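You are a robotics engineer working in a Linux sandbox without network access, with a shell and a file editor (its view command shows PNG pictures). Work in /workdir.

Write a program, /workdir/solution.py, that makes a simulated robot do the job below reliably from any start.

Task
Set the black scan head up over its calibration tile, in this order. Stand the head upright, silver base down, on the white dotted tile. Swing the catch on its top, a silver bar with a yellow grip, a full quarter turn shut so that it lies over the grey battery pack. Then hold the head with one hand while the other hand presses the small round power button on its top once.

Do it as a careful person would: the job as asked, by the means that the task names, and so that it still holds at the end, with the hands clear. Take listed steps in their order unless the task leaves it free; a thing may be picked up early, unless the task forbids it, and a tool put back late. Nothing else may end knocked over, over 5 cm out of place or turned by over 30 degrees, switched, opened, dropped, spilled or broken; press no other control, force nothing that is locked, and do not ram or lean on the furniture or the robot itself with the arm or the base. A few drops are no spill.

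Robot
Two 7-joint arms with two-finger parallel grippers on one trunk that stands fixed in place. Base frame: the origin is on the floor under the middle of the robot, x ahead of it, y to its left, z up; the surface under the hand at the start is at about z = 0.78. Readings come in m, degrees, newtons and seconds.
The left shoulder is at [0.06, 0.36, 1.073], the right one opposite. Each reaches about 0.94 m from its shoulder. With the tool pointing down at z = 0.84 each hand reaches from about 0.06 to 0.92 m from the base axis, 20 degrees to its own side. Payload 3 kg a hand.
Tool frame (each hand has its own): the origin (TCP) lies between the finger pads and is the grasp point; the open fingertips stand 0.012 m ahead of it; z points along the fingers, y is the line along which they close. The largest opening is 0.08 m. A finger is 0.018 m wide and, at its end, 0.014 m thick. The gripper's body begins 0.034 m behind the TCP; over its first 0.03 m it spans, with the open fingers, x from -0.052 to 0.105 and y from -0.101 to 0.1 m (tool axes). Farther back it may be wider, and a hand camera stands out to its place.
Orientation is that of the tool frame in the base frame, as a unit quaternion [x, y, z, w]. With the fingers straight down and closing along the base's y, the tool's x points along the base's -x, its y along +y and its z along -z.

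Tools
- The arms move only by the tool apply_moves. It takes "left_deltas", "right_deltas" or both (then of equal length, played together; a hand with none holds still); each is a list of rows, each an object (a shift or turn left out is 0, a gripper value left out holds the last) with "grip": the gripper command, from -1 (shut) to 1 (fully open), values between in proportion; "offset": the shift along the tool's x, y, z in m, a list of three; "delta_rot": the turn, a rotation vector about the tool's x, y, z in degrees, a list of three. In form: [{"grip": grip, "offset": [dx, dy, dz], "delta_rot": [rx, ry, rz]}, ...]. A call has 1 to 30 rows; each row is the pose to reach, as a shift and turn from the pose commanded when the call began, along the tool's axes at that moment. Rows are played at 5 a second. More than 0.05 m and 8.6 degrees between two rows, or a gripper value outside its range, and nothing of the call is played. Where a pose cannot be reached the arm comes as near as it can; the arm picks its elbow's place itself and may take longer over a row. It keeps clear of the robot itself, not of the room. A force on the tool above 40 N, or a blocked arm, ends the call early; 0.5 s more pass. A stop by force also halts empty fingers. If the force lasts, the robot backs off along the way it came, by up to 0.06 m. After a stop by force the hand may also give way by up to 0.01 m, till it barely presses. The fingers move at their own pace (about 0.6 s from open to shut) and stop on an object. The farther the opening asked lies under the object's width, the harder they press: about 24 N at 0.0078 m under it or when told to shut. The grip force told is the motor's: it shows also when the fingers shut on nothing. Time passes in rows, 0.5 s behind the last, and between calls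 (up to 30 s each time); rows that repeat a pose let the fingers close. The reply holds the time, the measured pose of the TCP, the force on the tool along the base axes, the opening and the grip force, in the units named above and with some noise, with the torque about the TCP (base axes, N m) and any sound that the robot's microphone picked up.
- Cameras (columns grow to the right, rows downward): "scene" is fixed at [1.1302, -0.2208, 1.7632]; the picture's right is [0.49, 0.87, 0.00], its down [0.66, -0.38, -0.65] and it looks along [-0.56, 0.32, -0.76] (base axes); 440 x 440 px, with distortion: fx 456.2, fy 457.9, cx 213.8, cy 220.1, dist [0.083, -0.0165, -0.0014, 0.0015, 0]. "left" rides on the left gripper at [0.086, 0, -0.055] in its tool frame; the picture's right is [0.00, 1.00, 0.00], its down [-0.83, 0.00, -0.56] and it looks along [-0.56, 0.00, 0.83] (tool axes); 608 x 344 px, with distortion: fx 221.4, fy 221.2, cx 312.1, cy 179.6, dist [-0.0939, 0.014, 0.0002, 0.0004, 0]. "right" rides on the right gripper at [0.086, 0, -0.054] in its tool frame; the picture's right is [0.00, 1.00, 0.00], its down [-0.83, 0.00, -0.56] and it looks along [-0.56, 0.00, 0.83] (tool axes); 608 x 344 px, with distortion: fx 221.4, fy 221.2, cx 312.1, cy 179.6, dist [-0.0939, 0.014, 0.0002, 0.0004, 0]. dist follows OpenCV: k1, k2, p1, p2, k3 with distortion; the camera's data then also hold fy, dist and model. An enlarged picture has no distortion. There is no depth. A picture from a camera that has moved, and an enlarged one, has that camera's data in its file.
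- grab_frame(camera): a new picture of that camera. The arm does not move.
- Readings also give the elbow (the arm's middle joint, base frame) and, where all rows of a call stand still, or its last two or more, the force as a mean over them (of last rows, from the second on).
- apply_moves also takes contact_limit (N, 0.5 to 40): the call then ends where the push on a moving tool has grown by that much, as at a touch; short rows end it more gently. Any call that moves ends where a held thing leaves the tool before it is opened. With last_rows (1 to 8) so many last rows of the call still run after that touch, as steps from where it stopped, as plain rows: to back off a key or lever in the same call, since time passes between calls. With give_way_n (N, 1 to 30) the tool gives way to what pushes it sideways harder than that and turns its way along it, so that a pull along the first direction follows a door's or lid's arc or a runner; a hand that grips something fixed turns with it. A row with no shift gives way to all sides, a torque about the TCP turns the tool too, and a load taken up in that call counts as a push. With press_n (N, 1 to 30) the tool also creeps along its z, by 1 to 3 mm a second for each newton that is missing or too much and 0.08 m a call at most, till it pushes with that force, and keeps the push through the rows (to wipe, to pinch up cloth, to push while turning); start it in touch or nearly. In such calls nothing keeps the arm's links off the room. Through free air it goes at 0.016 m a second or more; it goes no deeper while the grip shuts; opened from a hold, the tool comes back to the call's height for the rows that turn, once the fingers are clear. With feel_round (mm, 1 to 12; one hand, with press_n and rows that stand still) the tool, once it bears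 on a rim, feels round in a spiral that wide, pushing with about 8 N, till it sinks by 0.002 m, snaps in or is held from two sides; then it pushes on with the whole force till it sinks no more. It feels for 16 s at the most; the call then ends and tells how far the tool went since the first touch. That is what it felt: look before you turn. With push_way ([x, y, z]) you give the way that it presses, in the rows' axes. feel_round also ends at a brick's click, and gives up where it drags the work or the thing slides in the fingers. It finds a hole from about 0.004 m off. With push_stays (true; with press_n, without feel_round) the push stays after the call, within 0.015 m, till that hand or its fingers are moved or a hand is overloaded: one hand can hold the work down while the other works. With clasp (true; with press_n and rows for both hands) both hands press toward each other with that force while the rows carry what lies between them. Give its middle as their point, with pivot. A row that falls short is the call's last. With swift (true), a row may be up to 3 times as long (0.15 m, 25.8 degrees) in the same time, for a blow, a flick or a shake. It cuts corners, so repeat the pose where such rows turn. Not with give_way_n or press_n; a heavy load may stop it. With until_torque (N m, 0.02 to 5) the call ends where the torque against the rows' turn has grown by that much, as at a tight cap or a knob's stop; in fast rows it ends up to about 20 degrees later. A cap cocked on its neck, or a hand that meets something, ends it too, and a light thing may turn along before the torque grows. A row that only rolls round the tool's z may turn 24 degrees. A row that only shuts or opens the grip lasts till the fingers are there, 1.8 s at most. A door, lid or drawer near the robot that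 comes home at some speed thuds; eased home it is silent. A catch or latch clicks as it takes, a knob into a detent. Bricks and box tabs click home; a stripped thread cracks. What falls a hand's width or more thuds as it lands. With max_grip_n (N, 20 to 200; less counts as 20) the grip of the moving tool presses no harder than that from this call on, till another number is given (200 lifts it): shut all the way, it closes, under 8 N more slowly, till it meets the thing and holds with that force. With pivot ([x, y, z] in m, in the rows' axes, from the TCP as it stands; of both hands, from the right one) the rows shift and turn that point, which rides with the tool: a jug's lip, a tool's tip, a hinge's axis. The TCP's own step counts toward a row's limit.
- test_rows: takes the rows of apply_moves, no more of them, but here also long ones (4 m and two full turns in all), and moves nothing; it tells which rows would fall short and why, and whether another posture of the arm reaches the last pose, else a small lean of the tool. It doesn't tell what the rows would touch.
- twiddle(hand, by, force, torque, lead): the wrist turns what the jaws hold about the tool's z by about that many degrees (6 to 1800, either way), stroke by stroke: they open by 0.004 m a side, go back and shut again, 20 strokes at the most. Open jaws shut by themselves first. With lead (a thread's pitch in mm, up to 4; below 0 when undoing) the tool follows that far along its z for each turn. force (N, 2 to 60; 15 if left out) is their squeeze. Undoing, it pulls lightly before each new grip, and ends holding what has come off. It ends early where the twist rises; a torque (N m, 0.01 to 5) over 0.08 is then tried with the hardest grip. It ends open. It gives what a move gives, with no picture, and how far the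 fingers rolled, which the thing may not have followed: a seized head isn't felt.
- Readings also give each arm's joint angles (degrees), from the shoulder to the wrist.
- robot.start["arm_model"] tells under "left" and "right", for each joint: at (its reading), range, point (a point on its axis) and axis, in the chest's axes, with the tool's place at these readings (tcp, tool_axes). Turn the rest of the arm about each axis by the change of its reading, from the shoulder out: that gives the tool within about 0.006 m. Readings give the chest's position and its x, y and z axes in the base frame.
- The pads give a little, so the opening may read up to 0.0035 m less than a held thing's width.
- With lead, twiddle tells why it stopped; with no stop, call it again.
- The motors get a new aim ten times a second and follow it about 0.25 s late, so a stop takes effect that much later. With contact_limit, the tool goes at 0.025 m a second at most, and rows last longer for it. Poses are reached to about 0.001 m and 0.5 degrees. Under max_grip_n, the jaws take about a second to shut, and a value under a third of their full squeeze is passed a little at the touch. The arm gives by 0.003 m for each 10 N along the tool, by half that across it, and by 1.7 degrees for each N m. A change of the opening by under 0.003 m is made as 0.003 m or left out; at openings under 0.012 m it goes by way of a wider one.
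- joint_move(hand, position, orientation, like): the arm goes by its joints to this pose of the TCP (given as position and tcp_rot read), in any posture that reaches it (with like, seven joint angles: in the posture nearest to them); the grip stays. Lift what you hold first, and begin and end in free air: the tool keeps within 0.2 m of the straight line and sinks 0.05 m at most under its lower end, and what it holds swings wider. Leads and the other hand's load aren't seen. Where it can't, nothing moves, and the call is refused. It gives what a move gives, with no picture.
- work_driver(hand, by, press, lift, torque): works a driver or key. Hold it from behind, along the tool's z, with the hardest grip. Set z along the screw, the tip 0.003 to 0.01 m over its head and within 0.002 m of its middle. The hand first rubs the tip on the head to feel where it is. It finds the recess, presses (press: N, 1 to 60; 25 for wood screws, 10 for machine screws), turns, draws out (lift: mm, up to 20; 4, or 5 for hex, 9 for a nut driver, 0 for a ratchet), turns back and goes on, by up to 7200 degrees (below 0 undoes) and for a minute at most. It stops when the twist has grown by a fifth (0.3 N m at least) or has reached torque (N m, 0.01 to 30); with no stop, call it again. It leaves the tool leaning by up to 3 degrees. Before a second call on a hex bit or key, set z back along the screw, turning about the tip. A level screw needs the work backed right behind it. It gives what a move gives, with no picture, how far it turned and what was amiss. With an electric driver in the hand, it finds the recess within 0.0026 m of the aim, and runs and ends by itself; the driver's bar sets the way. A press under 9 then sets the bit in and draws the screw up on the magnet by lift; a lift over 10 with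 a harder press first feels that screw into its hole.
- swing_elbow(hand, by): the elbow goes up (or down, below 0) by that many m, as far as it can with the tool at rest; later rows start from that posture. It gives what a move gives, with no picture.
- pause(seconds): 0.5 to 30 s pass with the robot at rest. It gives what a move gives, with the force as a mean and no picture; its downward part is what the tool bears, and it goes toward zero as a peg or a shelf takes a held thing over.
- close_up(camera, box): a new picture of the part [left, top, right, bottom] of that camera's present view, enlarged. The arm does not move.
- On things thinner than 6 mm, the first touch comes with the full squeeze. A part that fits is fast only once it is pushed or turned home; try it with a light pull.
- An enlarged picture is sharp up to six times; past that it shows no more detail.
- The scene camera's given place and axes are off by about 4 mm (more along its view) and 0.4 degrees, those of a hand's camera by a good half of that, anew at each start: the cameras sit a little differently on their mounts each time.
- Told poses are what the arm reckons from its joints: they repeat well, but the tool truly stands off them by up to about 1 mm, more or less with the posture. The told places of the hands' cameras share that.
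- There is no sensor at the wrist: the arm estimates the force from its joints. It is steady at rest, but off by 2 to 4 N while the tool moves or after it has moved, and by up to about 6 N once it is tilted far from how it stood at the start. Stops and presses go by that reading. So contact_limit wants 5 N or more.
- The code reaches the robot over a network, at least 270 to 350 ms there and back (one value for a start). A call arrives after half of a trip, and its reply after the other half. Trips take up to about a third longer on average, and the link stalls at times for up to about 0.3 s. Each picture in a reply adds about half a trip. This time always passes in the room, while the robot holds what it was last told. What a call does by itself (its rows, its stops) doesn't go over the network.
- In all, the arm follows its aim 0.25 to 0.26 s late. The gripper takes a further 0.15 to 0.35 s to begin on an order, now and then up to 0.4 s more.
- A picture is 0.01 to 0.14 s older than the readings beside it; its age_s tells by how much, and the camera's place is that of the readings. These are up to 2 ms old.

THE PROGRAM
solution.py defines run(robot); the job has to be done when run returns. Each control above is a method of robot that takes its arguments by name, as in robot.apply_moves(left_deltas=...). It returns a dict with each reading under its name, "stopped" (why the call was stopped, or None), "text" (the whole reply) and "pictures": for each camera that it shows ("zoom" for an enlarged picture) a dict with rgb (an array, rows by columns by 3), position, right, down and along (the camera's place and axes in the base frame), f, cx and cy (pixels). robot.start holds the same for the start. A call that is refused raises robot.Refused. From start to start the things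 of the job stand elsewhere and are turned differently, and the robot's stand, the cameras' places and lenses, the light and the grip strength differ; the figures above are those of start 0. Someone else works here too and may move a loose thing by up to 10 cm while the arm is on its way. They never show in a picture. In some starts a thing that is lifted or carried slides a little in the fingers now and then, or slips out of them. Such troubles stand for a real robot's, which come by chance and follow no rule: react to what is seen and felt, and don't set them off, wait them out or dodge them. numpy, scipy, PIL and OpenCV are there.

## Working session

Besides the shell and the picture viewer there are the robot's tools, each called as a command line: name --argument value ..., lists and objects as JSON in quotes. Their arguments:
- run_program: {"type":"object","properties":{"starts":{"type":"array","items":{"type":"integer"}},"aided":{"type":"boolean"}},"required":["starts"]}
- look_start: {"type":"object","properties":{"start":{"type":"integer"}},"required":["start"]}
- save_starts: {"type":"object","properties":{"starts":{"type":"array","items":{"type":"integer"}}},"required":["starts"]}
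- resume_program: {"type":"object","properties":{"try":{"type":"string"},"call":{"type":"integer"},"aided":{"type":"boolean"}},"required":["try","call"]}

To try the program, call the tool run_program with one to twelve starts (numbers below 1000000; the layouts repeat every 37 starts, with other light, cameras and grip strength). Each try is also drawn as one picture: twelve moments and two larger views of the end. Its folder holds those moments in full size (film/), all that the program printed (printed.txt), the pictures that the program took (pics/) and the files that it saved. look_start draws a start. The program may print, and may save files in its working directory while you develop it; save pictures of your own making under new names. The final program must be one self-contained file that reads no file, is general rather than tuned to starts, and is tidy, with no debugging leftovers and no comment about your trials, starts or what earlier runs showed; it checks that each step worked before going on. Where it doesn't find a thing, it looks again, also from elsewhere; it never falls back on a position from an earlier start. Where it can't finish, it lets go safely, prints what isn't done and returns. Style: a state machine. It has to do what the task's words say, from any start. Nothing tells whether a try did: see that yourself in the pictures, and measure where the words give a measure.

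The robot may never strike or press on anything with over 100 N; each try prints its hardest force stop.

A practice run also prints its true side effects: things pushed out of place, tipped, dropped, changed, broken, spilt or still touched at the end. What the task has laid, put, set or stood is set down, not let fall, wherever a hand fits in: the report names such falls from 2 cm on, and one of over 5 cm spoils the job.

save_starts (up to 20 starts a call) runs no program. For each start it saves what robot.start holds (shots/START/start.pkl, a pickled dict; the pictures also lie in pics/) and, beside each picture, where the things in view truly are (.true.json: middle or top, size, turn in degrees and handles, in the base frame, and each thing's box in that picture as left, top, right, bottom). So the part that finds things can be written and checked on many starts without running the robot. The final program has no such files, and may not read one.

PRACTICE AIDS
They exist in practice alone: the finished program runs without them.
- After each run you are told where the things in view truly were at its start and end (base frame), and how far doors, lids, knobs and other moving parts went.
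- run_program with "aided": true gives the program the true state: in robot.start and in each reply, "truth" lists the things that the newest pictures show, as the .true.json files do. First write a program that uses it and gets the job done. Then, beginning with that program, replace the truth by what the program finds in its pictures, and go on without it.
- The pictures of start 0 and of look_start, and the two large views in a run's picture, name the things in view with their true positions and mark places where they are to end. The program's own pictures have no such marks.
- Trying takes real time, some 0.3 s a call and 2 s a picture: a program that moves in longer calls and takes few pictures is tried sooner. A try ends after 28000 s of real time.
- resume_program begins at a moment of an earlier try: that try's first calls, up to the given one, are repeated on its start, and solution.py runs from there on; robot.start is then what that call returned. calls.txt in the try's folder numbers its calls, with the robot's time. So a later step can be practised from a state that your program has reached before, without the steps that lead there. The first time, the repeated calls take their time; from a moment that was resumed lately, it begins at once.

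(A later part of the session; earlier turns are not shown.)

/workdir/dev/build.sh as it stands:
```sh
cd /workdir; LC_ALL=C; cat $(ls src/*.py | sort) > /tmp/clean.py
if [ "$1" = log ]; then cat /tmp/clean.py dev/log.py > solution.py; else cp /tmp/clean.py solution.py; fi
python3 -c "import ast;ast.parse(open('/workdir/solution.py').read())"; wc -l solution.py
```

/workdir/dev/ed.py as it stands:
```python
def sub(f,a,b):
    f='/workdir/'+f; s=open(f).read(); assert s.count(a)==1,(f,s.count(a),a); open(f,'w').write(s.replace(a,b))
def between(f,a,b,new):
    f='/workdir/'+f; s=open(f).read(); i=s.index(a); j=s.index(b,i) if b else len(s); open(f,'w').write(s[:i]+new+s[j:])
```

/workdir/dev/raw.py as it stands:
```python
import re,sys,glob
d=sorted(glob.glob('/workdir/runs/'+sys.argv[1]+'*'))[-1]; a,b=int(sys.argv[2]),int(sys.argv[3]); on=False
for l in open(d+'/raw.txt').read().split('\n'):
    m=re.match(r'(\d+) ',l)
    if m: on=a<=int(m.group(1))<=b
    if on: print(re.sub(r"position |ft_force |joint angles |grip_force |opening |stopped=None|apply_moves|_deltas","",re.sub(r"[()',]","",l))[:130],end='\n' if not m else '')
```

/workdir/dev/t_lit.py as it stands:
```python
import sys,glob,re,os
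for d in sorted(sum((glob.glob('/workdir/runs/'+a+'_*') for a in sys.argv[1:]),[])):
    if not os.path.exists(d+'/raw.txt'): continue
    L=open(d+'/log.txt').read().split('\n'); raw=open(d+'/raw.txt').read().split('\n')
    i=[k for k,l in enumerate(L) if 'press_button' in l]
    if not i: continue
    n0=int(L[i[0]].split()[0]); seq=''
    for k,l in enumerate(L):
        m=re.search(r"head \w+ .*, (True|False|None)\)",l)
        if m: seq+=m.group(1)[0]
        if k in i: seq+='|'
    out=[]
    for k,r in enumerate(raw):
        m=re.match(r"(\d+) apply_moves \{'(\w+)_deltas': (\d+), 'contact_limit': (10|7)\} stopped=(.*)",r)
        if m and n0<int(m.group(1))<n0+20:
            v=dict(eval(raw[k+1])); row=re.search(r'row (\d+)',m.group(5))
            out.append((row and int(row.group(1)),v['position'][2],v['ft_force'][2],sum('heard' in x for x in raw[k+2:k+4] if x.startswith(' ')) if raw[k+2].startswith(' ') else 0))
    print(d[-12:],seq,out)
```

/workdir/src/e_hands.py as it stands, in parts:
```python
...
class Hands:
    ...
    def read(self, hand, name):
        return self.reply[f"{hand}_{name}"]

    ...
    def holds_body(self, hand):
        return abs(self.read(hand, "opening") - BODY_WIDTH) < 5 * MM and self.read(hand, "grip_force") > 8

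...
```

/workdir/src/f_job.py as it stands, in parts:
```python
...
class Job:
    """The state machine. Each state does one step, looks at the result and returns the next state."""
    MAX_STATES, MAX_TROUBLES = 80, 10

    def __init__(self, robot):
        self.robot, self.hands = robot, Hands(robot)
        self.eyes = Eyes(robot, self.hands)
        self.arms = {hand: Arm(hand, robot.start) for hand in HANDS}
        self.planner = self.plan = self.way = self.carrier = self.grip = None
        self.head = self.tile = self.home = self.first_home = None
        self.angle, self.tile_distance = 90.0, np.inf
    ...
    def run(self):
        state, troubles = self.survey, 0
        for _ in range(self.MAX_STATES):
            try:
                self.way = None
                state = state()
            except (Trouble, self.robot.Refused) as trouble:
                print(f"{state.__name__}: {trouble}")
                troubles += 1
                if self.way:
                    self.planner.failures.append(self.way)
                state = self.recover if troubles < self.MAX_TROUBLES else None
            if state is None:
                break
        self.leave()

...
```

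```bash
cd /workdir; python3 dev/t_lit.py 053; grep -v "^[0-9]*   tile" runs/053_start72/log.txt | cut -c1-150 | head -30; n=$(grep "passed its limit" runs/053_start72/raw.txt | head -1 | cut -d' ' -f1); python3 dev/raw.py 053_start72 $((n-6)) $((n+8)) | sed 's/stopped=stopped in//; s/; the comm.*    \[\[/ [[/' | cut -c1-200
```

```text
053_start227 TTTTTTTTT|TTFF [(16, 0.9537, 2.9, 1)]
053_start251 TTTTTT|TTFF [(16, 0.9526, 4.1, 1)]
/053_start34 TTTTTT|TNF [(16, 0.9532, 6.0, 1)]
/053_start44 TTTTTTTTT|TTF [(16, 0.9532, 2.7, 1)]
/053_start52 TTTTTTTTT|TTF [(16, 0.9534, 2.4, 1)]
/053_start60 TTNTTTTTT|TTFF [(16, 0.9524, 0.8, 1)]
/053_start68 TTTTTTTTTTTTTTTTTTTTTTTTTTT|TNFF [(16, 0.9523, 1.9, 1)]
/053_start72 TTTNTTTTT|TNF [(16, 0.9529, 3.6, 1)]
0 survey  t=0 real 0
3   head left ('d0.58', '1,-0,0 0.5', 'tilt 0', 90.0, True) (0, 90.0)
3 carry_head ('right', 1.0) t=0 real 9
8   head right ('d0.33', '1,-0,0 0.3', 'tilt 0', 90.0, True) (0, 90.0)
10   head right ('d0.26', '1,0,0 0.3', 'tilt 0', 90.0, True) (0, 90.0)
15   held True [ 10.7   1.  132.5] tilt 4.2 ('-0,-1,6 0.3', 5) 19.8
19   held True [ 10.6   0.2 131.9] tilt 4.2 ('0,-1,7 0.3', 5) 20.3
20   TROUBLE the right hand was stopped: stopped in row 4 (right hand): the force on the tool passed its limit at 40 N (the readings are from after th
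20 recover  t=28 real 39
29 survey  t=46 real 54
35   head left ('d0.86', '1,-1,0 0.6', 'tilt 0', 82.0, None) (0, 89.8)
35 carry_head ('right', 1.0) t=46 real 61
40   head right ('d0.33', '1,-0,0 0.4', 'tilt 0', 90.0, True) (0, 89.8)
42   head right ('d0.27', '1,-0,0 0.4', 'tilt 0', 86.0, True) (0, 89.8)
47   held True [ 10.7  -0.  133. ] tilt 6.0 ('1,-1,8 0.4', 6) 19.5
54   held True [ 10.4   0.  133. ] tilt 6.1 ('1,-0,9 0.4', 6) 20.3
56   held True [1.05e+01 1.00e-01 1.33e+02] tilt 6.4 ('1,0,9 0.6', 7) 20.0
60   held True [ 10.6  -0.3 133.4] tilt 6.2 ('1,0,8 0.6', 7) 20.4
68   head right ('d0.33', '1,1,0 0.4', 'tilt 0', 88.0, True) (0, 89.9)
69 shut_catch  t=102 real 125
74   head left ('d0.34', '0,1,0 0.2', 'tilt 0', 90.0, True) (0, 89.9)
81   head left ('d0.34', '0,0,0 0.3', 'tilt 0', 0.0, True) (0, -0.0)
82 press_button  t=131 real 156
86   head left ('d0.33', '0,0,0 0.2', 'tilt 0', 0.0, True) (0, -0.0)
88   head left ('d0.27', '-1,1,0 0.2', 'tilt 0', 0.0, None) (0, -0.0)
102   head left ('d0.34', '1,0,0 0.1', 'tilt 0', 0.0, False) (0, 0.0)
103 recover  t=172 real 204
103 END head-tile 0,2,16 15.0 tile-home -1,-2,-0 -0.2 real 204
14  {right: 3}     [[0.4698 -0.0759 0.937] [-0.4 0.3 -16.9] 0.0739 19.8 [-7.0 7.6 34.2 133.1 33.4 50.5 57.9]]
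16  {right: 2}     [[0.466 -0.068 0.9422] [1.6 -0.5 -15.7] 0.0739 20.3 [-6.5 7.0 34.7 133.0 33.9 50.7 58.7]]
20  {right: 28}  row 4 right hand: the force on the tool passed its limit at 40 N the readings are from after th    [[0.4807 -0.0629 0.9452] [-3.7 -1.7 0.5] 0.08 0.1 [-6.2 8.9 34.2 130.6 33.1 50.3 60.
21 joint_move {hand: left}     [[0.361 0.47 1.373] [0.1 0.5 1.1] 0.08 0.1 [-10.9 -33.9 -5.3 105.4 -2.9 108.3 3.8]]
22  {right: 2}     [[0.4816 -0.0624 0.9463] [-2.5 -0.9 -1.7] 0.08 0.1 [-6.3 8.5 34.4 131.0 33.9 49.5 59.9]]
23  {right: 1 contact_limit: 7}     [[0.4903 -0.0922 0.9442] [0.1 0.8 1.7] 0.08 0.0 [-8.1 8.1 32.5 131.1 32.7 51.9 57.9]]
24  {right: 2 contact_limit: 7}  row 1 right hand: the force on the tool changed by as much as was asked; the co    [[0.4909 -0.0938 0.9475] [-1.1 0.2 0.0] 0.08 0.1 [-8.2 7.7 32.3 131.0 32.8 52.3 57.8
25  {right: 1}     [[0.4913 -0.0926 0.9453] [-0.9 0.3 1.4] 0.08 0.1 [-7.9 8.3 32.2 130.6 31.7 52.5 58.3]]
26  {right: 1 contact_limit: 7}     [[0.5013 -0.1217 0.9452] [-0.7 1.6 0.8] 0.08 0.0 [-9.7 8.0 30.5 130.5 30.9 54.3 55.7]]
27  {right: 2 contact_limit: 7}     [[0.5186 -0.1458 1.0053] [0.4 0.7 -0.5] 0.08 0.1 [-11.8 3.1 28.3 125.9 29.7 64.4 56.4]]
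28  {right: 1}     [[0.5183 -0.1457 1.015] [2.0 0.5 0.1] 0.08 0.0 [-11.8 2.2 28.2 125.3 29.8 65.7 56.7]]
```

```bash
cd /workdir; grep -v "^[0-9]*   tile" runs/053_start68/log.txt | cut -c1-150 | sed -n 1,95p; grep -B8 -A12 TROUBLE runs/053_start227/log.txt | cut -c1-120
```

```text
0 survey  t=0 real 0
4   head left ('d0.59', '2,-1,0 0.7', 'tilt 0', 90.0, True) (0, 90.0)
4 drag_tile ('left', 1.0) t=0 real 8
22 carry_head ('right', 1.0) t=36 real 40
27   head right ('d0.33', '-0,-0,0 0.7', 'tilt 0', 88.0, True) (0, 90.0)
29   head right ('d0.26', '-0,-1,0 0.8', 'tilt 0', 84.0, True) (0, 90.0)
33   TROUBLE the head is not in the fingers
33 recover  t=61 real 64
39 survey  t=73 real 75
45   head left ('d0.70', '3,-1,0 0.4', 'tilt 0', 90.0, True) (0, 88.9)
45 carry_head ('left', 1.0) t=73 real 86
50   head left ('d0.32', '0,0,0 0.4', 'tilt 0', 90.0, True) (0, 88.9)
52   head left ('d0.26', '0,0,0 0.4', 'tilt 0', 82.0, True) (0, 88.9)
56   TROUBLE the head is not in the fingers
56 recover  t=99 real 104
62 survey  t=113 real 117
68   head left ('d0.47', '0,0,0 0.1', 'tilt 0', 88.0, True) (0, 89.0)
68 carry_head ('left', 1.0) t=113 real 126
73   head left ('d0.32', '-0,0,0 -0.0', 'tilt 0', 90.0, True) (0, 89.0)
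75   head left ('d0.26', '0,0,0 0.1', 'tilt 0', 90.0, True) (0, 89.0)
80   held True [ 10.4  -0.4 129.5] tilt 3.4 ('-0,0,7 -0.0', 4) 22.5
82   held True [  9.8   0.5 129.4] tilt 3.5 ('0,0,7 -0.0', 4) 23.2
86   held True [ 10.6   0.2 130. ] tilt 3.3 ('0,0,7 -0.2', 4) 23.1
94   head left ('d0.32', '1,0,0 -0.0', 'tilt 0', 90.0, True) (0, 89.6)
95 drag_tile ('left', 1.0) t=163 real 182
113 carry_head ('left', 1.0) t=195 real 221
117   head left ('d0.32', '1,-0,0 -0.2', 'tilt 0', 90.0, True) (0, 89.6)
119   head left ('d0.26', '1,0,0 -0.1', 'tilt 0', 88.0, True) (0, 89.6)
123   TROUBLE the left hand was stopped: stopped in row 3 (left hand): the force on the tool passed its limit at 40 N (the readings are from after the
123 recover  t=214 real 243
129 survey  t=229 real 261
136   head left ('d0.46', '1,-0,0 0.5', 'tilt 0', 88.0, True) (0, 90.0)
136 carry_head ('left', 1.0) t=229 real 270
141   head left ('d0.32', '0,-0,0 0.6', 'tilt 0', 90.0, True) (0, 90.0)
143   head left ('d0.26', '0,-0,0 0.5', 'tilt 0', 84.0, True) (0, 90.0)
148   held True [ 10.2  -0.3 130.7] tilt 3.4 ('0,0,5 0.5', 4) 23.0
151   held True [ 10.   -0.5 130.2] tilt 3.5 ('1,0,6 0.5', 4) 23.1
152   TROUBLE the left hand was stopped: stopped in row 18 (left hand): the held thing left the tool; the commanded pose is now the measured one
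152 recover  t=259 real 301
158 survey  t=272 real 315
166   head left ('d0.47', '1,0,0 0.5', 'tilt 0', 90.0, True) (0, 89.3)
166 carry_head ('left', 1.0) t=272 real 328
171   head left ('d0.32', '1,0,0 0.4', 'tilt 0', 90.0, True) (0, 89.3)
173   head left ('d0.26', '1,0,0 0.5', 'tilt 0', 90.0, True) (0, 89.3)
177   TROUBLE the head is not in the fingers
177 recover  t=298 real 347
183 survey  t=311 real 360
190   head left ('d0.47', '1,-0,0 0.4', 'tilt 0', 90.0, True) (0, 89.6)
190 carry_head ('left', 1.0) t=311 real 371
195   head left ('d0.32', '1,0,0 0.4', 'tilt 0', 90.0, True) (0, 89.6)
197   head left ('d0.26', '1,1,0 0.5', 'tilt 0', 90.0, True) (0, 89.6)
202   held True [ 10.6   0.2 129.6] tilt 3.7 ('1,0,6 -0.6', 4) 23.0
204   held True [ 10.7  -0.2 130.7] tilt 4.7 ('1,0,7 -0.5', 5) 23.2
208   held True [ 1.100e+01 -1.000e-01  1.307e+02] tilt 4.3 ('1,0,7 -0.5', 5) 23.3
216   head left ('d0.32', '1,0,0 -0.1', 'tilt 0', 90.0, True) (0, 89.8)
217 drag_tile ('left', 1.0) t=363 real 426
233 carry_head ('left', 1.0) t=388 real 449
237   head left ('d0.32', '1,0,0 -0.1', 'tilt 0', 90.0, True) (0, 89.8)
239   head left ('d0.26', '1,0,0 -0.0', 'tilt 0', 90.0, True) (0, 89.8)
244   held True [1.02e+01 1.00e-01 1.30e+02] tilt 4.0 ('0,0,7 -0.4', 4) 23.0
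247   held True [ 10.6   0.4 130.2] tilt 4.1 ('0,1,7 -0.3', 4) 22.3
249   held True [ 10.2   0.2 130.4] tilt 4.0 ('0,0,7 -0.4', 4) 22.6
253   held True [ 1.110e+01 -1.000e-01  1.302e+02] tilt 3.6 ('0,0,6 -0.6', 4) 23.4
261   head left ('d0.32', '0,0,0 -0.2', 'tilt 0', 90.0, True) (0, 89.9)
262 shut_catch  t=434 real 503
266   head left ('d0.37', '2,1,0 -0.1', 'tilt 0', 90.0, True) (0, 89.9)
273   head left ('d0.37', '-0,0,0 -0.3', 'tilt 0', 0.0, True) (0, -0.0)
274 press_button  t=458 real 524
278   head left ('d0.33', '2,1,0 -0.1', 'tilt 0', 0.0, True) (0, -0.0)
280   head left ('d0.27', '2,1,0 -0.4', 'tilt 0', 0.0, None) (0, -0.0)
294   head left ('d0.33', '2,1,0 0.6', 'tilt 0', 0.0, False) (0, 0.0)
295 push_tile  t=498 real 565
302 survey  t=524 real 582
312   head left ('d0.43', '1,2,0 0.1', 'tilt 0', 0.0, False) (0, 0.0)
312 recover  t=524 real 593
312 END head-tile -1,-2,16 -180.0 tile-home -1,1,-0 -16.7 real 593
10   head left ('d0.26', '0,-1,0 0.3', 'tilt 0', 84.0, True) (0, 90.0)
15   held True [ 10.2   0.6 127.4] tilt 1.1 ('0,-1,4 0.4', 1) 41.1
17   held True [ 10.1   0.6 127. ] tilt 1.5 ('1,-0,4 -0.3', 2) 40.9
21   held True [  9.6   0.3 127.5] tilt 1.1 ('1,-1,4 -0.4', 1) 41.0
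26   head left ('d0.33', '1,-1,0 0.6', 'tilt 0', 90.0, True) (0, 90.0)
27 drag_tile ('left', 1.0) t=47 real 60
32   tile left ('d0.34', '-2,-1,0 0.3')
34   tile left ('d0.19', '-2,-0,0 0.2')
36   TROUBLE the fingers did not meet the tile
36 recover  t=60 real 75
40 survey  t=70 real 84
44   tile left ('d0.49', '-3,-2,0 -0.1')
45   tile right ('d1.07', '-3,7,0 -0.2')
45 drag_tile ('left', 1.0) t=70 real 94
51   tile left ('d0.34', '-2,-1,0 -0.2')
53   tile left ('d0.19', '-1,-1,0 -0.1')
63   tile left ('d0.33', '-3,-0,0 -0.0')
64 drag_tile ('left', 1.0) t=104 real 131
70   tile left ('d0.33', '-1,-1,0 0.1')
72   tile left ('d0.19', '-1,-0,0 0.1')
80   tile left ('d0.32', '-1,-1,0 0.5')
```

```bash
cd /workdir; f(){ python3 dev/raw.py 053_start68 $1 $2 | sed 's/stopped=stopped in//; s/; the comm.*    \[\[/ [[/; s/the readings are from after.*    \[\[/ [[/' | cut -c1-190; echo; }; f 31 38; f 54 58; f 121 128; f 146 157; f 175 180; grep -n "left the tool\|passed its" -A3 runs/053_start72/raw.txt | cut -c1-400 | head
```

```text
31  {right: 2 contact_limit: 8}     [[0.4394 0.2343 0.91] [0.2 -1.1 -1.3] 0.08 0.0 [35.5 38.3 19.8 93.1 23.8 49.0 81.9]]
32  {right: 2}     [[0.4398 0.2342 0.9101] [0.8 -1.6 1.1] 0.0739 22.3 [35.5 38.2 19.8 93.2 23.9 48.9 81.9]]
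33  {right: 3}     [[0.4394 0.2349 0.9415] [1.0 0.2 -0.2] 0.0619 6.4 [35.3 35.4 19.9 93.0 23.8 51.2 83.0]]
34 joint_move {hand: left}     [[0.3609 0.4691 1.3733] [-0.4 -0.3 0.3] 0.08 0.1 [-10.6 -33.9 -5.4 105.4 -3.0 108.4 4.1]]
35  {right: 2}     [[0.4403 0.234 0.9391] [0.6 -2.4 1.3] 0.08 0.0 [35.3 35.6 19.8 92.8 23.8 51.4 83.0]]
36  {right: 1 contact_limit: 7}     [[0.4549 0.2069 0.9374] [-0.1 -0.1 -1.2] 0.08 0.0 [32.6 33.8 19.7 95.7 24.7 51.8 80.0]]
37  {right: 2 contact_limit: 7}     [[0.4751 0.1851 0.9977] [0.7 0.2 -2.2] 0.08 0.1 [30.1 28.9 19.2 93.9 24.5 59.2 80.6]]
38  {right: 2}     [[0.4748 0.1852 1.0156] [-1.0 -0.8 -1.2] 0.08 0.0 [30.0 27.7 19.2 93.0 24.4 61.0 81.4]]

54  {left: 2 contact_limit: 8}     [[0.4486 0.2309 0.9097] [-0.3 0.0 2.1] 0.08 0.1 [-13.8 8.7 37.0 133.6 -16.9 68.9 -10.9]]
55  {left: 2}     [[0.4484 0.2304 0.9097] [-0.4 -2.3 1.8] 0.0739 22.9 [-13.8 8.7 37.1 133.6 -16.9 68.9 -10.9]]
56  {left: 3}     [[0.4506 0.229 0.9427] [3.3 0.2 7.2] 0.0771 0.1 [-13.9 4.5 37.4 132.4 -14.1 72.5 -13.6]]
57 joint_move {hand: right}     [[0.3601 -0.4697 1.3728] [0.6 -0.3 -1.6] 0.08 0.0 [-10.7 -34.0 -5.4 105.5 -3.0 108.5 3.8]]
58  {left: 2}     [[0.4503 0.2287 0.9429] [-0.7 1.6 0.9] 0.08 0.1 [-13.7 4.4 37.5 132.5 -14.5 72.6 -13.6]]

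121  {left: 2 contact_limit: 8}     [[0.4669 0.1647 0.9095] [0.5 0.2 2.0] 0.08 0.1 [15.4 14.1 8.7 123.6 2.8 72.0 7.8]]
122  {left: 2}     [[0.4673 0.1652 0.9096] [2.1 1.5 1.9] 0.0739 22.8 [15.4 14.1 8.6 123.6 2.7 72.0 7.8]]
123  {left: 3}  row 3 left hand: the force on the tool passed its limit at 40 N  [[0.4689 0.1645 0.9349] [5.0 0.5 1.7] 0.0787 0.3 [15.3 11.4 8.7 122.9 3.0 74.7 7.8]]
124 joint_move {hand: right}     [[0.3606 -0.47 1.3729] [1.1 -1.4 -0.2] 0.08 0.1 [-11.2 -34.1 -5.1 105.7 -2.9 108.1 4.0]]
125  {left: 2}     [[0.4699 0.1645 0.9353] [2.1 0.2 1.0] 0.0798 0.0 [15.2 11.8 8.7 122.4 3.2 75.3 7.6]]
126  {left: 1 contact_limit: 7}     [[0.4941 0.151 0.9312] [2.5 4.0 2.2] 0.08 0.8 [15.6 16.4 8.7 116.4 2.5 76.7 8.5]]
127  {left: 2 contact_limit: 7}     [[0.5226 0.1417 0.9912] [-1.1 0.2 0.6] 0.0798 0.1 [15.5 16.5 8.8 106.5 2.5 86.4 8.8]]
128  {left: 2}     [[0.5224 0.1416 1.0122] [-0.3 1.4 0.6] 0.0798 0.0 [15.4 15.2 8.8 105.2 2.7 89.0 8.8]]

146  {left: 2}     [[0.4774 0.1593 0.9101] [0.2 -0.8 2.3] 0.0739 23.1 [15.4 16.0 9.6 120.7 0.3 73.3 5.7]]
147  {left: 3}     [[0.478 0.1601 0.9377] [0.4 0.6 -17.2] 0.0739 23.0 [15.2 13.1 9.7 120.0 0.6 76.6 5.5]]
149  {left: 2}     [[0.4713 0.1628 0.9407] [1.7 0.3 -16.3] 0.0739 23.1 [15.2 11.7 9.7 121.5 0.8 76.4 5.3]]
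152  {left: 28}  row 18 left hand: the held thing left the tool [[0.5376 0.2611 0.9463] [-2.4 -2.3 -3.8] 0.0589 2.8 [9.4 15.5 4.5 114.9 -6.1 78.6 -4.8]]
153 joint_move {hand: right}     [[0.361 -0.4695 1.3726] [1.0 -0.7 -1.9] 0.08 0.0 [-10.6 -34.0 -5.3 105.6 -3.1 108.3 4.0]]
154  {left: 2}     [[0.5376 0.261 0.9464] [-1.3 0.7 -0.4] 0.0798 0.0 [9.3 15.4 4.5 115.1 -6.0 78.3 -4.9]]
155  {left: 1 contact_limit: 7}     [[0.5627 0.2437 0.9459] [0.0 1.2 1.8] 0.0798 0.1 [10.1 20.2 4.9 108.0 -5.7 81.1 -4.2]]
156  {left: 2 contact_limit: 7}     [[0.5906 0.2331 1.006] [0.0 1.2 0.3] 0.0798 0.1 [10.5 21.4 5.1 96.8 -5.5 91.2 -4.6]]
157  {left: 1}     [[0.5908 0.233 1.0142] [0.1 0.5 0.2] 0.0798 0.1 [10.5 20.9 5.2 96.2 -5.4 92.1 -4.6]]

175  {left: 2 contact_limit: 8}     [[0.5513 0.2602 0.9096] [0.5 -0.4 1.1] 0.0798 0.0 [-2.3 22.3 15.7 111.7 -7.4 77.0 1.0]]
176  {left: 2}     [[0.5517 0.2596 0.9095] [0.0 0.1 3.4] 0.0739 22.6 [-2.3 22.4 15.7 111.6 -7.4 77.1 0.9]]
177  {left: 3}     [[0.5521 0.2583 0.9383] [0.5 -5.7 0.7] 0.0621 10.2 [-2.3 19.8 15.9 110.7 -6.8 80.3 0.6]]
178 joint_move {hand: right}     [[0.3609 -0.4694 1.373] [0.4 0.4 -0.3] 0.08 0.1 [-10.5 -33.9 -5.4 105.5 -3.1 108.4 4.2]]
179  {left: 2}     [[0.5523 0.2599 0.9379] [1.3 -2.3 1.8] 0.08 0.0 [-2.3 20.1 15.9 110.4 -6.9 80.7 0.3]]
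180  {left: 1 contact_limit: 7}  row 1 left hand: the force on the tool changed by as much as was asked; the com    [[0.5618 0.2534 0.9373] [2.7 -0.1 1.0] 0.08 0.1 [-1.7 21.8 15.9 107.9 -7.1

19:20 apply_moves {'right_deltas': 28} stopped=stopped in row 4 (right hand): the force on the tool passed its limit at 40 N (the readings are from after the stop); the commanded pose is now the measured one
20-    [('position', [0.4807, -0.0629, 0.9452]), ('ft_force', [-3.7, -1.7, 0.5]), ('opening', 0.08), ('grip_force', 0.1), ('joint angles', [-6.2, 8.9, 34.2, 130.6, 33.1, 50.3, 60.7])]
21-21 joint_move {'hand': 'left'} stopped=None
22-    [('position', [0.361, 0.47, 1.373]), ('ft_force', [0.1, 0.5, 1.1]), ('opening', 0.08), ('grip_force', 0.1), ('joint angles', [-10.9, -33.9, -5.3, 105.4, -2.9, 108.3, 3.8])]
```

```bash
cd /workdir; f(){ python3 dev/raw.py 053_start227 $1 $2 | sed 's/stopped=stopped in//; s/; the comm.*    \[\[/ [[/; s/the readings are from after.*    \[\[/ [[/' | cut -c1-190; echo; }; f 33 38; f 52 60;  f 71 77; grep -h -A1 "'contact_limit': 7} stopped=None" runs/05[13]*/raw.txt | grep -c "0.80[0-9]*\]), ('ft"
```

```text
33  {left: 7}     [[0.8843 0.0939 0.8704] [0.9 0.7 0.4] 0.0801 0.0 [18.7 63.3 -4.3 59.0 57.6 32.0 102.5]]
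35  {left: 5}     [[0.8838 0.0943 0.8301] [1.1 0.0 0.7] 0.0 29.6 [18.0 68.4 -2.9 55.5 58.1 30.6 100.8]]
36  {left: 8 contact_limit: 7}     [[0.8835 0.0939 0.8013] [0.0 0.7 -0.3] 0.0 29.5 [17.6 72.4 -2.1 52.1 58.2 29.9 100.1]]
37 joint_move {hand: right}     [[0.3608 -0.4696 1.3727] [0.4 0.0 -0.2] 0.0801 0.0 [-10.9 -33.9 -5.1 105.5 -3.1 108.4 4.2]]
38  {left: 5}     [[0.8463 0.1417 0.8369] [-0.2 0.0 -1.1] 0.0 30.0 [14.5 56.2 -0.1 75.0 66.7 27.6 86.9]]

52  {left: 7}     [[0.8626 0.1966 0.8704] [1.4 0.2 0.4] 0.0801 0.1 [6.9 52.8 4.9 77.0 59.0 25.9 92.3]]
54  {left: 5}     [[0.8619 0.1962 0.8312] [0.9 1.3 -0.7] 0.0522 0.1 [6.1 57.3 6.6 74.6 60.5 24.1 89.1]]
55  {left: 8 contact_limit: 7}  row 8 left hand: the force on the tool changed by as much as was asked [[0.8622 0.1971 0.8116] [0.0 -0.3 1.1] 0.0522 0.1 [5.7 59.8 7.3 73.0 60.9 23.3 87.8]]
56  {left: 4 press_n: 15}     [[0.8626 0.1969 0.8114] [-5.4 -0.5 20.0] 0.0522 0.5 [5.4 60.0 7.8 72.8 61.3 23.1 87.0]]
57  {left: 6 press_n: 15}     [[0.8152 0.2274 0.8112] [6.2 -3.0 14.3] 0.0518 0.0 [-0.6 51.9 13.8 87.7 70.7 16.4 75.4]]
58  {left: 7 press_n: 15}     [[0.7633 0.2621 0.8115] [6.5 -2.0 14.5] 0.0518 0.1 [-8.5 45.3 20.3 99.6 83.7 12.0 60.6]]
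59  {left: 6 press_n: 15}     [[0.7139 0.2951 0.8112] [6.9 -4.4 13.8] 0.0518 0.0 [-14.8 39.9 23.5 108.6 100.4 11.3 44.1]]
60  {left: 3}     [[0.711 0.2972 0.8287] [0.5 0.1 -1.4] 0.0522 0.0 [-14.9 37.0 23.7 110.8 95.9 11.0 49.7]]

71  {left: 7}     [[0.7385 0.278 0.8712] [1.3 0.6 -0.3] 0.0801 0.1 [38.4 37.0 -31.9 113.9 -8.2 11.1 -128.5]]
73  {left: 5}     [[0.7383 0.2782 0.8319] [0.6 -1.3 1.5] 0.0522 0.0 [36.8 41.9 -30.2 112.6 -8.1 7.5 -127.0]]
74  {left: 8 contact_limit: 7}  row 8 left hand: the force on the tool changed by as much as was asked [[0.7382 0.2787 0.8118] [1.2 -0.3 2.3] 0.0522 0.4 [37.3 45.0 -30.3 111.8 -4.0 5.9 -129.
75  {left: 4 press_n: 15}     [[0.7384 0.2783 0.8116] [-2.2 1.0 13.8] 0.0522 0.7 [37.4 45.2 -30.4 111.7 -4.1 5.9 -129.0]]
76  {left: 1 press_n: 15}     [[0.7371 0.2786 0.8115] [5.5 -0.1 12.4] 0.0518 0.1 [38.9 45.6 -31.9 112.0 -3.8 5.9 -127.4]]
77  {left: 3}     [[0.7344 0.2793 0.83] [1.3 0.3 -1.2] 0.0522 0.1 [39.5 42.6 -32.4 113.3 -4.7 7.6 -127.5]]

1
```

```bash
cd /workdir; python3 - <<'EOF'
exec(open('dev/ed.py').read())
sub('src/f_job.py',"MAX_STATES, MAX_TROUBLES = 80, 10","MAX_STATES, MAX_TROUBLES = 120, 16")
sub('src/f_job.py','''                if self.way:
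                    self.planner.failures.append(self.way)
''','''                slipped = self.carrier and not self.hands.holds_body(self.carrier)
                if self.way and not slipped:
                    self.planner.failures.append(self.way)
''')
EOF
sh dev/build.sh log; python3 -c "print([(s,s%37) for s in range(308,333)])"
```

```text
1757 solution.py
[(308, 12), (309, 13), (310, 14), (311, 15), (312, 16), (313, 17), (314, 18), (315, 19), (316, 20), (317, 21), (318, 22), (319, 23), (320, 24), (321, 25), (322, 26), (323, 27), (324, 28), (325, 29), (326, 30), (327, 31), (328, 32), (329, 33), (330, 34), (331, 35), (332, 36)]
```

run_program --starts '[308,309,310,311,312,313,314,315,316,317,318,319]'

```text
start 308: the program ran to its end; ended at 242 s after 132 calls; force stops 0; side effects: none; picture: runs/054_start308/film.png
truly, at the start (base frame, m): black scan head middle [0.502, 0.016, 0.868], turned 150.0 degrees; calibration tile middle [0.823, 0.168, 0.788], turned -165.0 degrees; pack catch lever middle [0.506, 0.027, 0.964], turned to 90.0 degrees (shut 0.0, open 90.0); scan head power button middle [0.45, 0.023, 0.923], slid to -0.0 (shut 0.0, open 0.002); battery pack middle [0.535, -0.003, 0.939], turned 150.0 degrees
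truly, at the end (base frame, m): black scan head middle [0.822, 0.178, 0.884], turned 92.0 degrees; calibration tile middle [0.821, 0.176, 0.788], turned -179.0 degrees; pack catch lever middle [0.822, 0.167, 0.98], turned to 0.0 degrees (shut 0.0, open 90.0); scan head power button middle [0.801, 0.225, 0.939], slid to -0.0 (shut 0.0, open 0.002); battery pack middle [0.823, 0.14, 0.955], turned 92.0 degrees
truly, parts that move: pack catch lever turns from 0 (shut) to 90 (open) degrees: 90 at the start, -0 to 90 on the way, 0 at the end; scan head power button slides from 0 (shut) to 2 (open) mm: -0 at the start, -0 to 1.5 on the way, -0 at the end
Done: the head stands on the tile
Done: the catch is shut
Done: the power button was pressed
Done: the tile is in its place

start 309: the program ran to its end; ended at 157 s after 93 calls; force stops 0; side effects: none; picture: runs/054_start309/film.png
truly, at the start (base frame, m): black scan head middle [0.479, -0.008, 0.868], turned -49.0 degrees; calibration tile middle [0.68, 0.235, 0.788], turned -53.0 degrees; pack catch lever middle [0.471, -0.017, 0.964], turned to 90.0 degrees (shut 0.0, open 90.0); scan head power button middle [0.525, -0.032, 0.923], slid to -0.0 (shut 0.0, open 0.002); battery pack middle [0.454, 0.021, 0.939], turned -49.0 degrees
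truly, at the end (base frame, m): black scan head middle [0.68, 0.232, 0.884], turned -98.0 degrees; calibration tile middle [0.68, 0.235, 0.788], turned -53.0 degrees; pack catch lever middle [0.682, 0.243, 0.98], turned to -0.0 degrees (shut 0.0, open 90.0); scan head power button middle [0.692, 0.181, 0.939], slid to -0.0 (shut 0.0, open 0.002); battery pack middle [0.686, 0.27, 0.955], turned -98.0 degrees
truly, parts that move: pack catch lever turns from 0 (shut) to 90 (open) degrees: 90 at the start, -0 to 90 on the way, -0 at the end; scan head power button slides from 0 (shut) to 2 (open) mm: -0 at the start, -0 to 1.5 on the way, -0 at the end
Done: the head stands on the tile
Done: the catch is shut
Done: the power button was pressed
Done: the tile is in its place

start 310: the program ran to its end; ended at 151 s after 83 calls; force stops 0; side effects: none; picture: runs/054_start310/film.png
truly, at the start (base frame, m): black scan head middle [0.744, -0.19, 0.868], turned -72.0 degrees; calibration tile middle [0.783, -0.005, 0.788], turned -50.0 degrees; pack catch lever middle [0.733, -0.196, 0.964], turned to 90.0 degrees (shut 0.0, open 90.0); scan head power button middle [0.777, -0.231, 0.923], slid to -0.0 (shut 0.0, open 0.002); battery pack middle [0.733, -0.154, 0.939], turned -72.0 degrees
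truly, at the end (base frame, m): black scan head middle [0.76, -0.004, 0.884], turned -80.0 degrees; calibration tile middle [0.758, -0.003, 0.788], turned -50.0 degrees; pack catch lever middle [0.758, 0.007, 0.98], turned to 0.0 degrees (shut 0.0, open 90.0); scan head power button middle [0.787, -0.048, 0.939], slid to -0.0 (shut 0.0, open 0.002); battery pack middle [0.753, 0.033, 0.955], turned -80.0 degrees
truly, parts that move: pack catch lever turns from 0 (shut) to 90 (open) degrees: 90 at the start, -0 to 90 on the way, 0 at the end; scan head power button slides from 0 (shut) to 2 (open) mm: -0 at the start, -0 to 1.5 on the way, -0 at the end; emergency stop button slides from 0 (shut) to 8 (open) mm: 0 at the start, 0 to 0 on the way, 0 at the end
Done: the head stands on the tile
Done: the catch is shut
Done: the power button was pressed
Done: the tile is in its place

start 311: the program ran to its end; ended at 234 s after 135 calls; force stops 0; side effects: none; picture: runs/054_start311/film.png
truly, at the start (base frame, m): black scan head middle [0.737, -0.121, 0.868], turned 115.0 degrees; calibration tile middle [0.807, 0.059, 0.788], turned 82.0 degrees; pack catch lever middle [0.748, -0.114, 0.964], turned to 90.0 degrees (shut 0.0, open 90.0); scan head power button middle [0.699, -0.084, 0.923], slid to -0.0 (shut 0.0, open 0.002); battery pack middle [0.753, -0.155, 0.939], turned 115.0 degrees
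truly, at the end (base frame, m): black scan head middle [0.779, 0.062, 0.884], turned 98.0 degrees; calibration tile middle [0.779, 0.056, 0.788], turned 82.0 degrees; pack catch lever middle [0.78, 0.051, 0.98], turned to 0.0 degrees (shut 0.0, open 90.0); scan head power button middle [0.753, 0.108, 0.939], slid to -0.0 (shut 0.0, open 0.002); battery pack middle [0.784, 0.025, 0.955], turned 98.0 degrees; marker pen middle [0.707, -0.283, 0.789], turned 147.0 degrees
truly, parts that move: pack catch lever turns from 0 (shut) to 90 (open) degrees: 90 at the start, -0 to 90 on the way, 0 at the end; scan head power button slides from 0 (shut) to 2 (open) mm: -0 at the start, -0 to 1.4 on the way, -0 at the end; emergency stop button slides from 0 (shut) to 8 (open) mm: 0 at the start, 0 to 0 on the way, 0 at the end
carry_head: the right hand was stopped: stopped in row 18 (right hand): the held thing left the tool; the commanded pose is now the measured one
carry_head: the head is not in the fingers
Done: the head stands on the tile
Done: the catch is shut
Done: the power button was pressed
Done: the tile is in its place

start 312: the program ran to its end; ended at 267 s after 143 calls; force stops 0; side effects: none; picture: runs/054_start312/film.png
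truly, at the start (base frame, m): black scan head middle [0.461, -0.078, 0.868], turned 65.0 degrees; calibration tile middle [0.881, 0.273, 0.788], turned -37.0 degrees; pack catch lever middle [0.473, -0.082, 0.964], turned to 90.0 degrees (shut 0.0, open 90.0); scan head power button middle [0.464, -0.026, 0.923], slid to -0.0 (shut 0.0, open 0.002); battery pack middle [0.445, -0.113, 0.939], turned 65.0 degrees
truly, at the end (base frame, m): black scan head middle [0.889, 0.27, 0.884], turned -47.0 degrees; calibration tile middle [0.883, 0.272, 0.788], turned -48.0 degrees; pack catch lever middle [0.881, 0.278, 0.98], turned to 0.0 degrees (shut 0.0, open 90.0); scan head power button middle [0.936, 0.247, 0.939], slid to -0.0 (shut 0.0, open 0.002); battery pack middle [0.863, 0.298, 0.955], turned -47.0 degrees
truly, parts that move: pack catch lever turns from 0 (shut) to 90 (open) degrees: 90 at the start, -0 to 90 on the way, 0 at the end; scan head power button slides from 0 (shut) to 2 (open) mm: -0 at the start, -0 to 1.4 on the way, -0 at the end
Done: the head stands on the tile
Done: the catch is shut
Done: the power button was pressed
Done: the tile is in its place

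start 313: the program ran to its end; ended at 219 s after 127 calls; force stops 0; side effects: none; picture: runs/054_start313/film.png
truly, at the start (base frame, m): black scan head middle [0.485, 0.089, 0.868], turned 21.0 degrees; calibration tile middle [0.795, 0.037, 0.788], turned 25.0 degrees; pack catch lever middle [0.491, 0.077, 0.964], turned to 90.0 degrees (shut 0.0, open 90.0); scan head power button middle [0.524, 0.124, 0.923], slid to -0.0 (shut 0.0, open 0.002); battery pack middle [0.45, 0.075, 0.939], turned 21.0 degrees
truly, at the end (base frame, m): black scan head middle [0.77, 0.052, 0.884], turned 85.0 degrees; calibration tile middle [0.767, 0.046, 0.788], turned 24.0 degrees; pack catch lever middle [0.769, 0.041, 0.98], turned to 0.0 degrees (shut 0.0, open 90.0); scan head power button middle [0.755, 0.102, 0.939], slid to -0.0 (shut 0.0, open 0.002); battery pack middle [0.767, 0.014, 0.955], turned 85.0 degrees; marker pen middle [0.636, -0.283, 0.789], turned 147.0 degrees
truly, parts that move: pack catch lever turns from 0 (shut) to 90 (open) degrees: 90 at the start, -0 to 90 on the way, 0 at the end; scan head power button slides from 0 (shut) to 2 (open) mm: -0 at the start, -0 to 1.5 on the way, -0 at the end; emergency stop button slides from 0 (shut) to 8 (open) mm: 0 at the start, 0 to 0 on the way, 0 at the end
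carry_head: the left hand was stopped: stopped in row 14 (left hand): the held thing left the tool; the commanded pose is now the measured one
Done: the head stands on the tile
Done: the catch is shut
Done: the power button was pressed
Done: the tile is in its place

start 314: the program ran to its end; ended at 160 s after 88 calls; force stops 0; side effects: none; picture: runs/054_start314/film.png
truly, at the start (base frame, m): black scan head middle [0.529, -0.209, 0.868], turned -111.0 degrees; calibration tile middle [0.74, 0.193, 0.788], turned -153.0 degrees; pack catch lever middle [0.517, -0.206, 0.964], turned to 90.0 degrees (shut 0.0, open 90.0); scan head power button middle [0.53, -0.261, 0.923], slid to -0.0 (shut 0.0, open 0.002); battery pack middle [0.543, -0.173, 0.939], turned -111.0 degrees
truly, at the end (base frame, m): black scan head middle [0.743, 0.188, 0.884], turned -93.0 degrees; calibration tile middle [0.74, 0.193, 0.788], turned -153.0 degrees; pack catch lever middle [0.744, 0.199, 0.98], turned to -0.0 degrees (shut 0.0, open 90.0); scan head power button middle [0.76, 0.139, 0.939], slid to -0.0 (shut 0.0, open 0.002); battery pack middle [0.746, 0.226, 0.955], turned -93.0 degrees; red thread cap middle [0.73, 0.359, 0.796], turned -83.0 degrees; welded bracket middle [0.725, 0.4, 0.815], turned -83.0 degrees
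truly, parts that move: pack catch lever turns from 0 (shut) to 90 (open) degrees: 90 at the start, -0 to 90 on the way, -0 at the end; scan head power button slides from 0 (shut) to 2 (open) mm: -0 at the start, -0 to 1.4 on the way, -0 at the end; emergency stop button slides from 0 (shut) to 8 (open) mm: 0 at the start, 0 to 0 on the way, 0 at the end; air supply valve turns from 0 (shut) to 90 (open) degrees: 90 at the start, 90 to 90 on the way, 90 at the end; near clamp lever turns from 0 (shut) to 90 (open) degrees: 0 at the start, 0 to 0 on the way, 0 at the end; reset button slides from 0 (shut) to 4 (open) mm: -0 at the start, -0 to -0 on the way, -0 at the end; far clamp lever turns from 0 (shut) to 90 (open) degrees: 0 at the start, 0 to 0 on the way, 0 at the end; hatch down button slides from 0 (shut) to 4 (open) mm: -0 at the start, -0 to -0 on the way, -0 at the end
Done: the head stands on the tile
Done: the catch is shut
Done: the power button was pressed
Done: the tile is in its place

start 315: the program ran to its end; ended at 118 s after 69 calls; force stops 0; side effects: none; picture: runs/054_start315/film.png
truly, at the start (base frame, m): black scan head middle [0.525, -0.025, 0.868], turned 19.0 degrees; calibration tile middle [0.728, 0.064, 0.788], turned -122.0 degrees; pack catch lever middle [0.53, -0.036, 0.964], turned to 90.0 degrees (shut 0.0, open 90.0); scan head power button middle [0.564, 0.01, 0.923], slid to -0.0 (shut 0.0, open 0.002); battery pack middle [0.489, -0.037, 0.939], turned 19.0 degrees
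truly, at the end (base frame, m): black scan head middle [0.727, 0.066, 0.884], turned 89.0 degrees; calibration tile middle [0.728, 0.064, 0.788], turned -122.0 degrees; pack catch lever middle [0.727, 0.056, 0.98], turned to 0.0 degrees (shut 0.0, open 90.0); scan head power button middle [0.709, 0.115, 0.939], slid to -0.0 (shut 0.0, open 0.002); battery pack middle [0.727, 0.028, 0.955], turned 89.0 degrees; marker pen middle [0.707, -0.283, 0.789], turned 147.0 degrees; wire brush middle [0.612, -0.336, 0.8], turned 139.0 degrees
truly, parts that move: pack catch lever turns from 0 (shut) to 90 (open) degrees: 90 at the start, -0 to 90 on the way, 0 at the end; scan head power button slides from 0 (shut) to 2 (open) mm: -0 at the start, -0 to 1.5 on the way, -0 at the end
Done: the head stands on the tile
Done: the catch is shut
Done: the power button was pressed
Done: the tile is in its place

start 316: the program ran to its end; ended at 258 s after 145 calls; force stops 0; side effects: none; picture: runs/054_start316/film.png
truly, at the start (base frame, m): black scan head middle [0.628, -0.065, 0.868], turned 31.0 degrees; calibration tile middle [0.931, -0.084, 0.788], turned -77.0 degrees; pack catch lever middle [0.635, -0.075, 0.964], turned to 90.0 degrees (shut 0.0, open 90.0); scan head power button middle [0.66, -0.024, 0.923], slid to -0.0 (shut 0.0, open 0.002); battery pack middle [0.595, -0.085, 0.939], turned 31.0 degrees
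truly, at the end (base frame, m): black scan head middle [0.929, -0.081, 0.884], turned 105.0 degrees; calibration tile middle [0.931, -0.084, 0.788], turned -77.0 degrees; pack catch lever middle [0.932, -0.091, 0.98], turned to 0.0 degrees (shut 0.0, open 90.0); scan head power button middle [0.898, -0.039, 0.939], slid to -0.0 (shut 0.0, open 0.002); battery pack middle [0.939, -0.117, 0.955], turned 104.0 degrees; marker pen middle [0.707, -0.354, 0.789], turned 147.0 degrees; wire brush middle [0.612, -0.407, 0.8], turned 139.0 degrees
truly, parts that move: pack catch lever turns from 0 (shut) to 90 (open) degrees: 90 at the start, -0 to 90 on the way, 0 at the end; scan head power button slides from 0 (shut) to 2 (open) mm: -0 at the start, -0 to 1.5 on the way, -0 at the end; emergency stop button slides from 0 (shut) to 8 (open) mm: 0 at the start, 0 to 0 on the way, 0 at the end; far clamp lever turns from 0 (shut) to 90 (open) degrees: 0 at the start, 0 to 0 on the way, 0 at the end
Done: the head stands on the tile
Done: the catch is shut
Done: the power button was pressed
Done: the tile is in its place

start 317: the program ran to its end; ended at 182 s after 99 calls; force stops 0; side effects: none; picture: runs/054_start317/film.png
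truly, at the start (base frame, m): black scan head middle [0.529, -0.017, 0.868], turned -59.0 degrees; calibration tile middle [0.883, 0.013, 0.788], turned -64.0 degrees; pack catch lever middle [0.519, -0.024, 0.964], turned to 90.0 degrees (shut 0.0, open 90.0); scan head power button middle [0.57, -0.049, 0.923], slid to -0.0 (shut 0.0, open 0.002); battery pack middle [0.509, 0.016, 0.939], turned -59.0 degrees; wire brush middle [0.576, -0.371, 0.8], turned 139.0 degrees; marker pen middle [0.672, -0.318, 0.789], turned 147.0 degrees; medium go gauge pin middle [0.755, -0.454, 0.817], turned 175.0 degrees; small go gauge pin middle [0.718, -0.491, 0.817], turned -165.0 degrees; large no-go gauge pin middle [0.793, -0.416, 0.817], turned 155.0 degrees
truly, at the end (base frame, m): black scan head middle [0.884, 0.011, 0.884], turned -79.0 degrees; calibration tile middle [0.884, 0.013, 0.788], turned -80.0 degrees; pack catch lever middle [0.882, 0.022, 0.98], turned to 0.0 degrees (shut 0.0, open 90.0); scan head power button middle [0.912, -0.033, 0.939], slid to -0.0 (shut 0.0, open 0.002); battery pack middle [0.876, 0.049, 0.955], turned -79.0 degrees
truly, parts that move: pack catch lever turns from 0 (shut) to 90 (open) degrees: 90 at the start, -0 to 90 on the way, 0 at the end; scan head power button slides from 0 (shut) to 2 (open) mm: -0 at the start, -0 to 1.4 on the way, -0 at the end; emergency stop button slides from 0 (shut) to 8 (open) mm: 0 at the start, 0 to 0 on the way, 0 at the end; reset button slides from 0 (shut) to 4 (open) mm: -0 at the start, -0 to -0 on the way, -0 at the end
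Done: the head stands on the tile
Done: the catch is shut
Done: the power button was pressed
Done: the tile is in its place

start 318: the program ran to its end; ended at 212 s after 104 calls; force stops 0; side effects: none; picture: runs/054_start318/film.png
truly, at the start (base frame, m): black scan head middle [0.906, -0.09, 0.868], turned -51.0 degrees; calibration tile middle [0.655, 0.066, 0.788], turned 6.0 degrees; pack catch lever middle [0.898, -0.099, 0.964], turned to 90.0 degrees (shut 0.0, open 90.0); scan head power button middle [0.952, -0.116, 0.923], slid to -0.0 (shut 0.0, open 0.002)
truly, at the end (base frame, m): black scan head middle [0.653, 0.07, 0.884], turned -113.0 degrees; calibration tile middle [0.655, 0.067, 0.788], turned 6.0 degrees; pack catch lever middle [0.657, 0.08, 0.98], turned to 0.0 degrees (shut 0.0, open 90.0); scan head power button middle [0.651, 0.018, 0.939], slid to -0.0 (shut 0.0, open 0.002); battery pack middle [0.668, 0.105, 0.955], turned -113.0 degrees
truly, parts that move: pack catch lever turns from 0 (shut) to 90 (open) degrees: 90 at the start, -0 to 90 on the way, 0 at the end; scan head power button slides from 0 (shut) to 2 (open) mm: -0 at the start, -0 to 1.5 on the way, -0 at the end; emergency stop button slides from 0 (shut) to 8 (open) mm: 0 at the start, 0 to 0 on the way, 0 at the end; reset button slides from 0 (shut) to 4 (open) mm: -0 at the start, -0 to -0 on the way, -0 at the end; far clamp lever turns from 0 (shut) to 90 (open) degrees: 0 at the start, 0 to 0 on the way, 0 at the end
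carry_head: the head is not in the fingers
Done: the head stands on the tile
Done: the catch is shut
Done: the power button was pressed
Done: the tile is in its place

start 319: the program ran to its end; ended at 253 s after 145 calls; force stops 0; side effects: none; picture: runs/054_start319/film.png
truly, at the start (base frame, m): black scan head middle [0.634, -0.022, 0.868], turned -7.0 degrees; calibration tile middle [0.865, -0.002, 0.788], turned 130.0 degrees; pack catch lever middle [0.634, -0.035, 0.964], turned to 90.0 degrees (shut 0.0, open 90.0); scan head power button middle [0.685, -0.009, 0.923], slid to -0.0 (shut 0.0, open 0.002); battery pack middle [0.597, -0.017, 0.939], turned -7.0 degrees
truly, at the end (base frame, m): black scan head middle [0.865, -0.002, 0.884], turned 115.0 degrees; calibration tile middle [0.864, -0.002, 0.788], turned 115.0 degrees; pack catch lever middle [0.87, -0.012, 0.98], turned to 0.0 degrees (shut 0.0, open 90.0); scan head power button middle [0.827, 0.034, 0.939], slid to -0.0 (shut 0.0, open 0.002); battery pack middle [0.881, -0.036, 0.955], turned 115.0 degrees; marker pen middle [0.636, -0.354, 0.789], turned 147.0 degrees
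truly, parts that move: pack catch lever turns from 0 (shut) to 90 (open) degrees: 90 at the start, -0 to 90 on the way, 0 at the end; scan head power button slides from 0 (shut) to 2 (open) mm: -0 at the start, -0 to 1.5 on the way, -0 at the end; emergency stop button slides from 0 (shut) to 8 (open) mm: 0 at the start, 0 to 0 on the way, 0 at the end; reset button slides from 0 (shut) to 4 (open) mm: -0 at the start, -0 to -0 on the way, -0 at the end; hatch down button slides from 0 (shut) to 4 (open) mm: -0 at the start, -0 to -0 on the way, -0 at the end; far clamp lever turns from 0 (shut) to 90 (open) degrees: 0 at the start, 0 to 0 on the way, 0 at the end
carry_head: the right hand was stopped: stopped in row 8 (right hand): the held thing left the tool; the commanded pose is now the measured one
Done: the head stands on the tile
Done: the catch is shut
Done: the power button was pressed
Done: the tile is in its place
```

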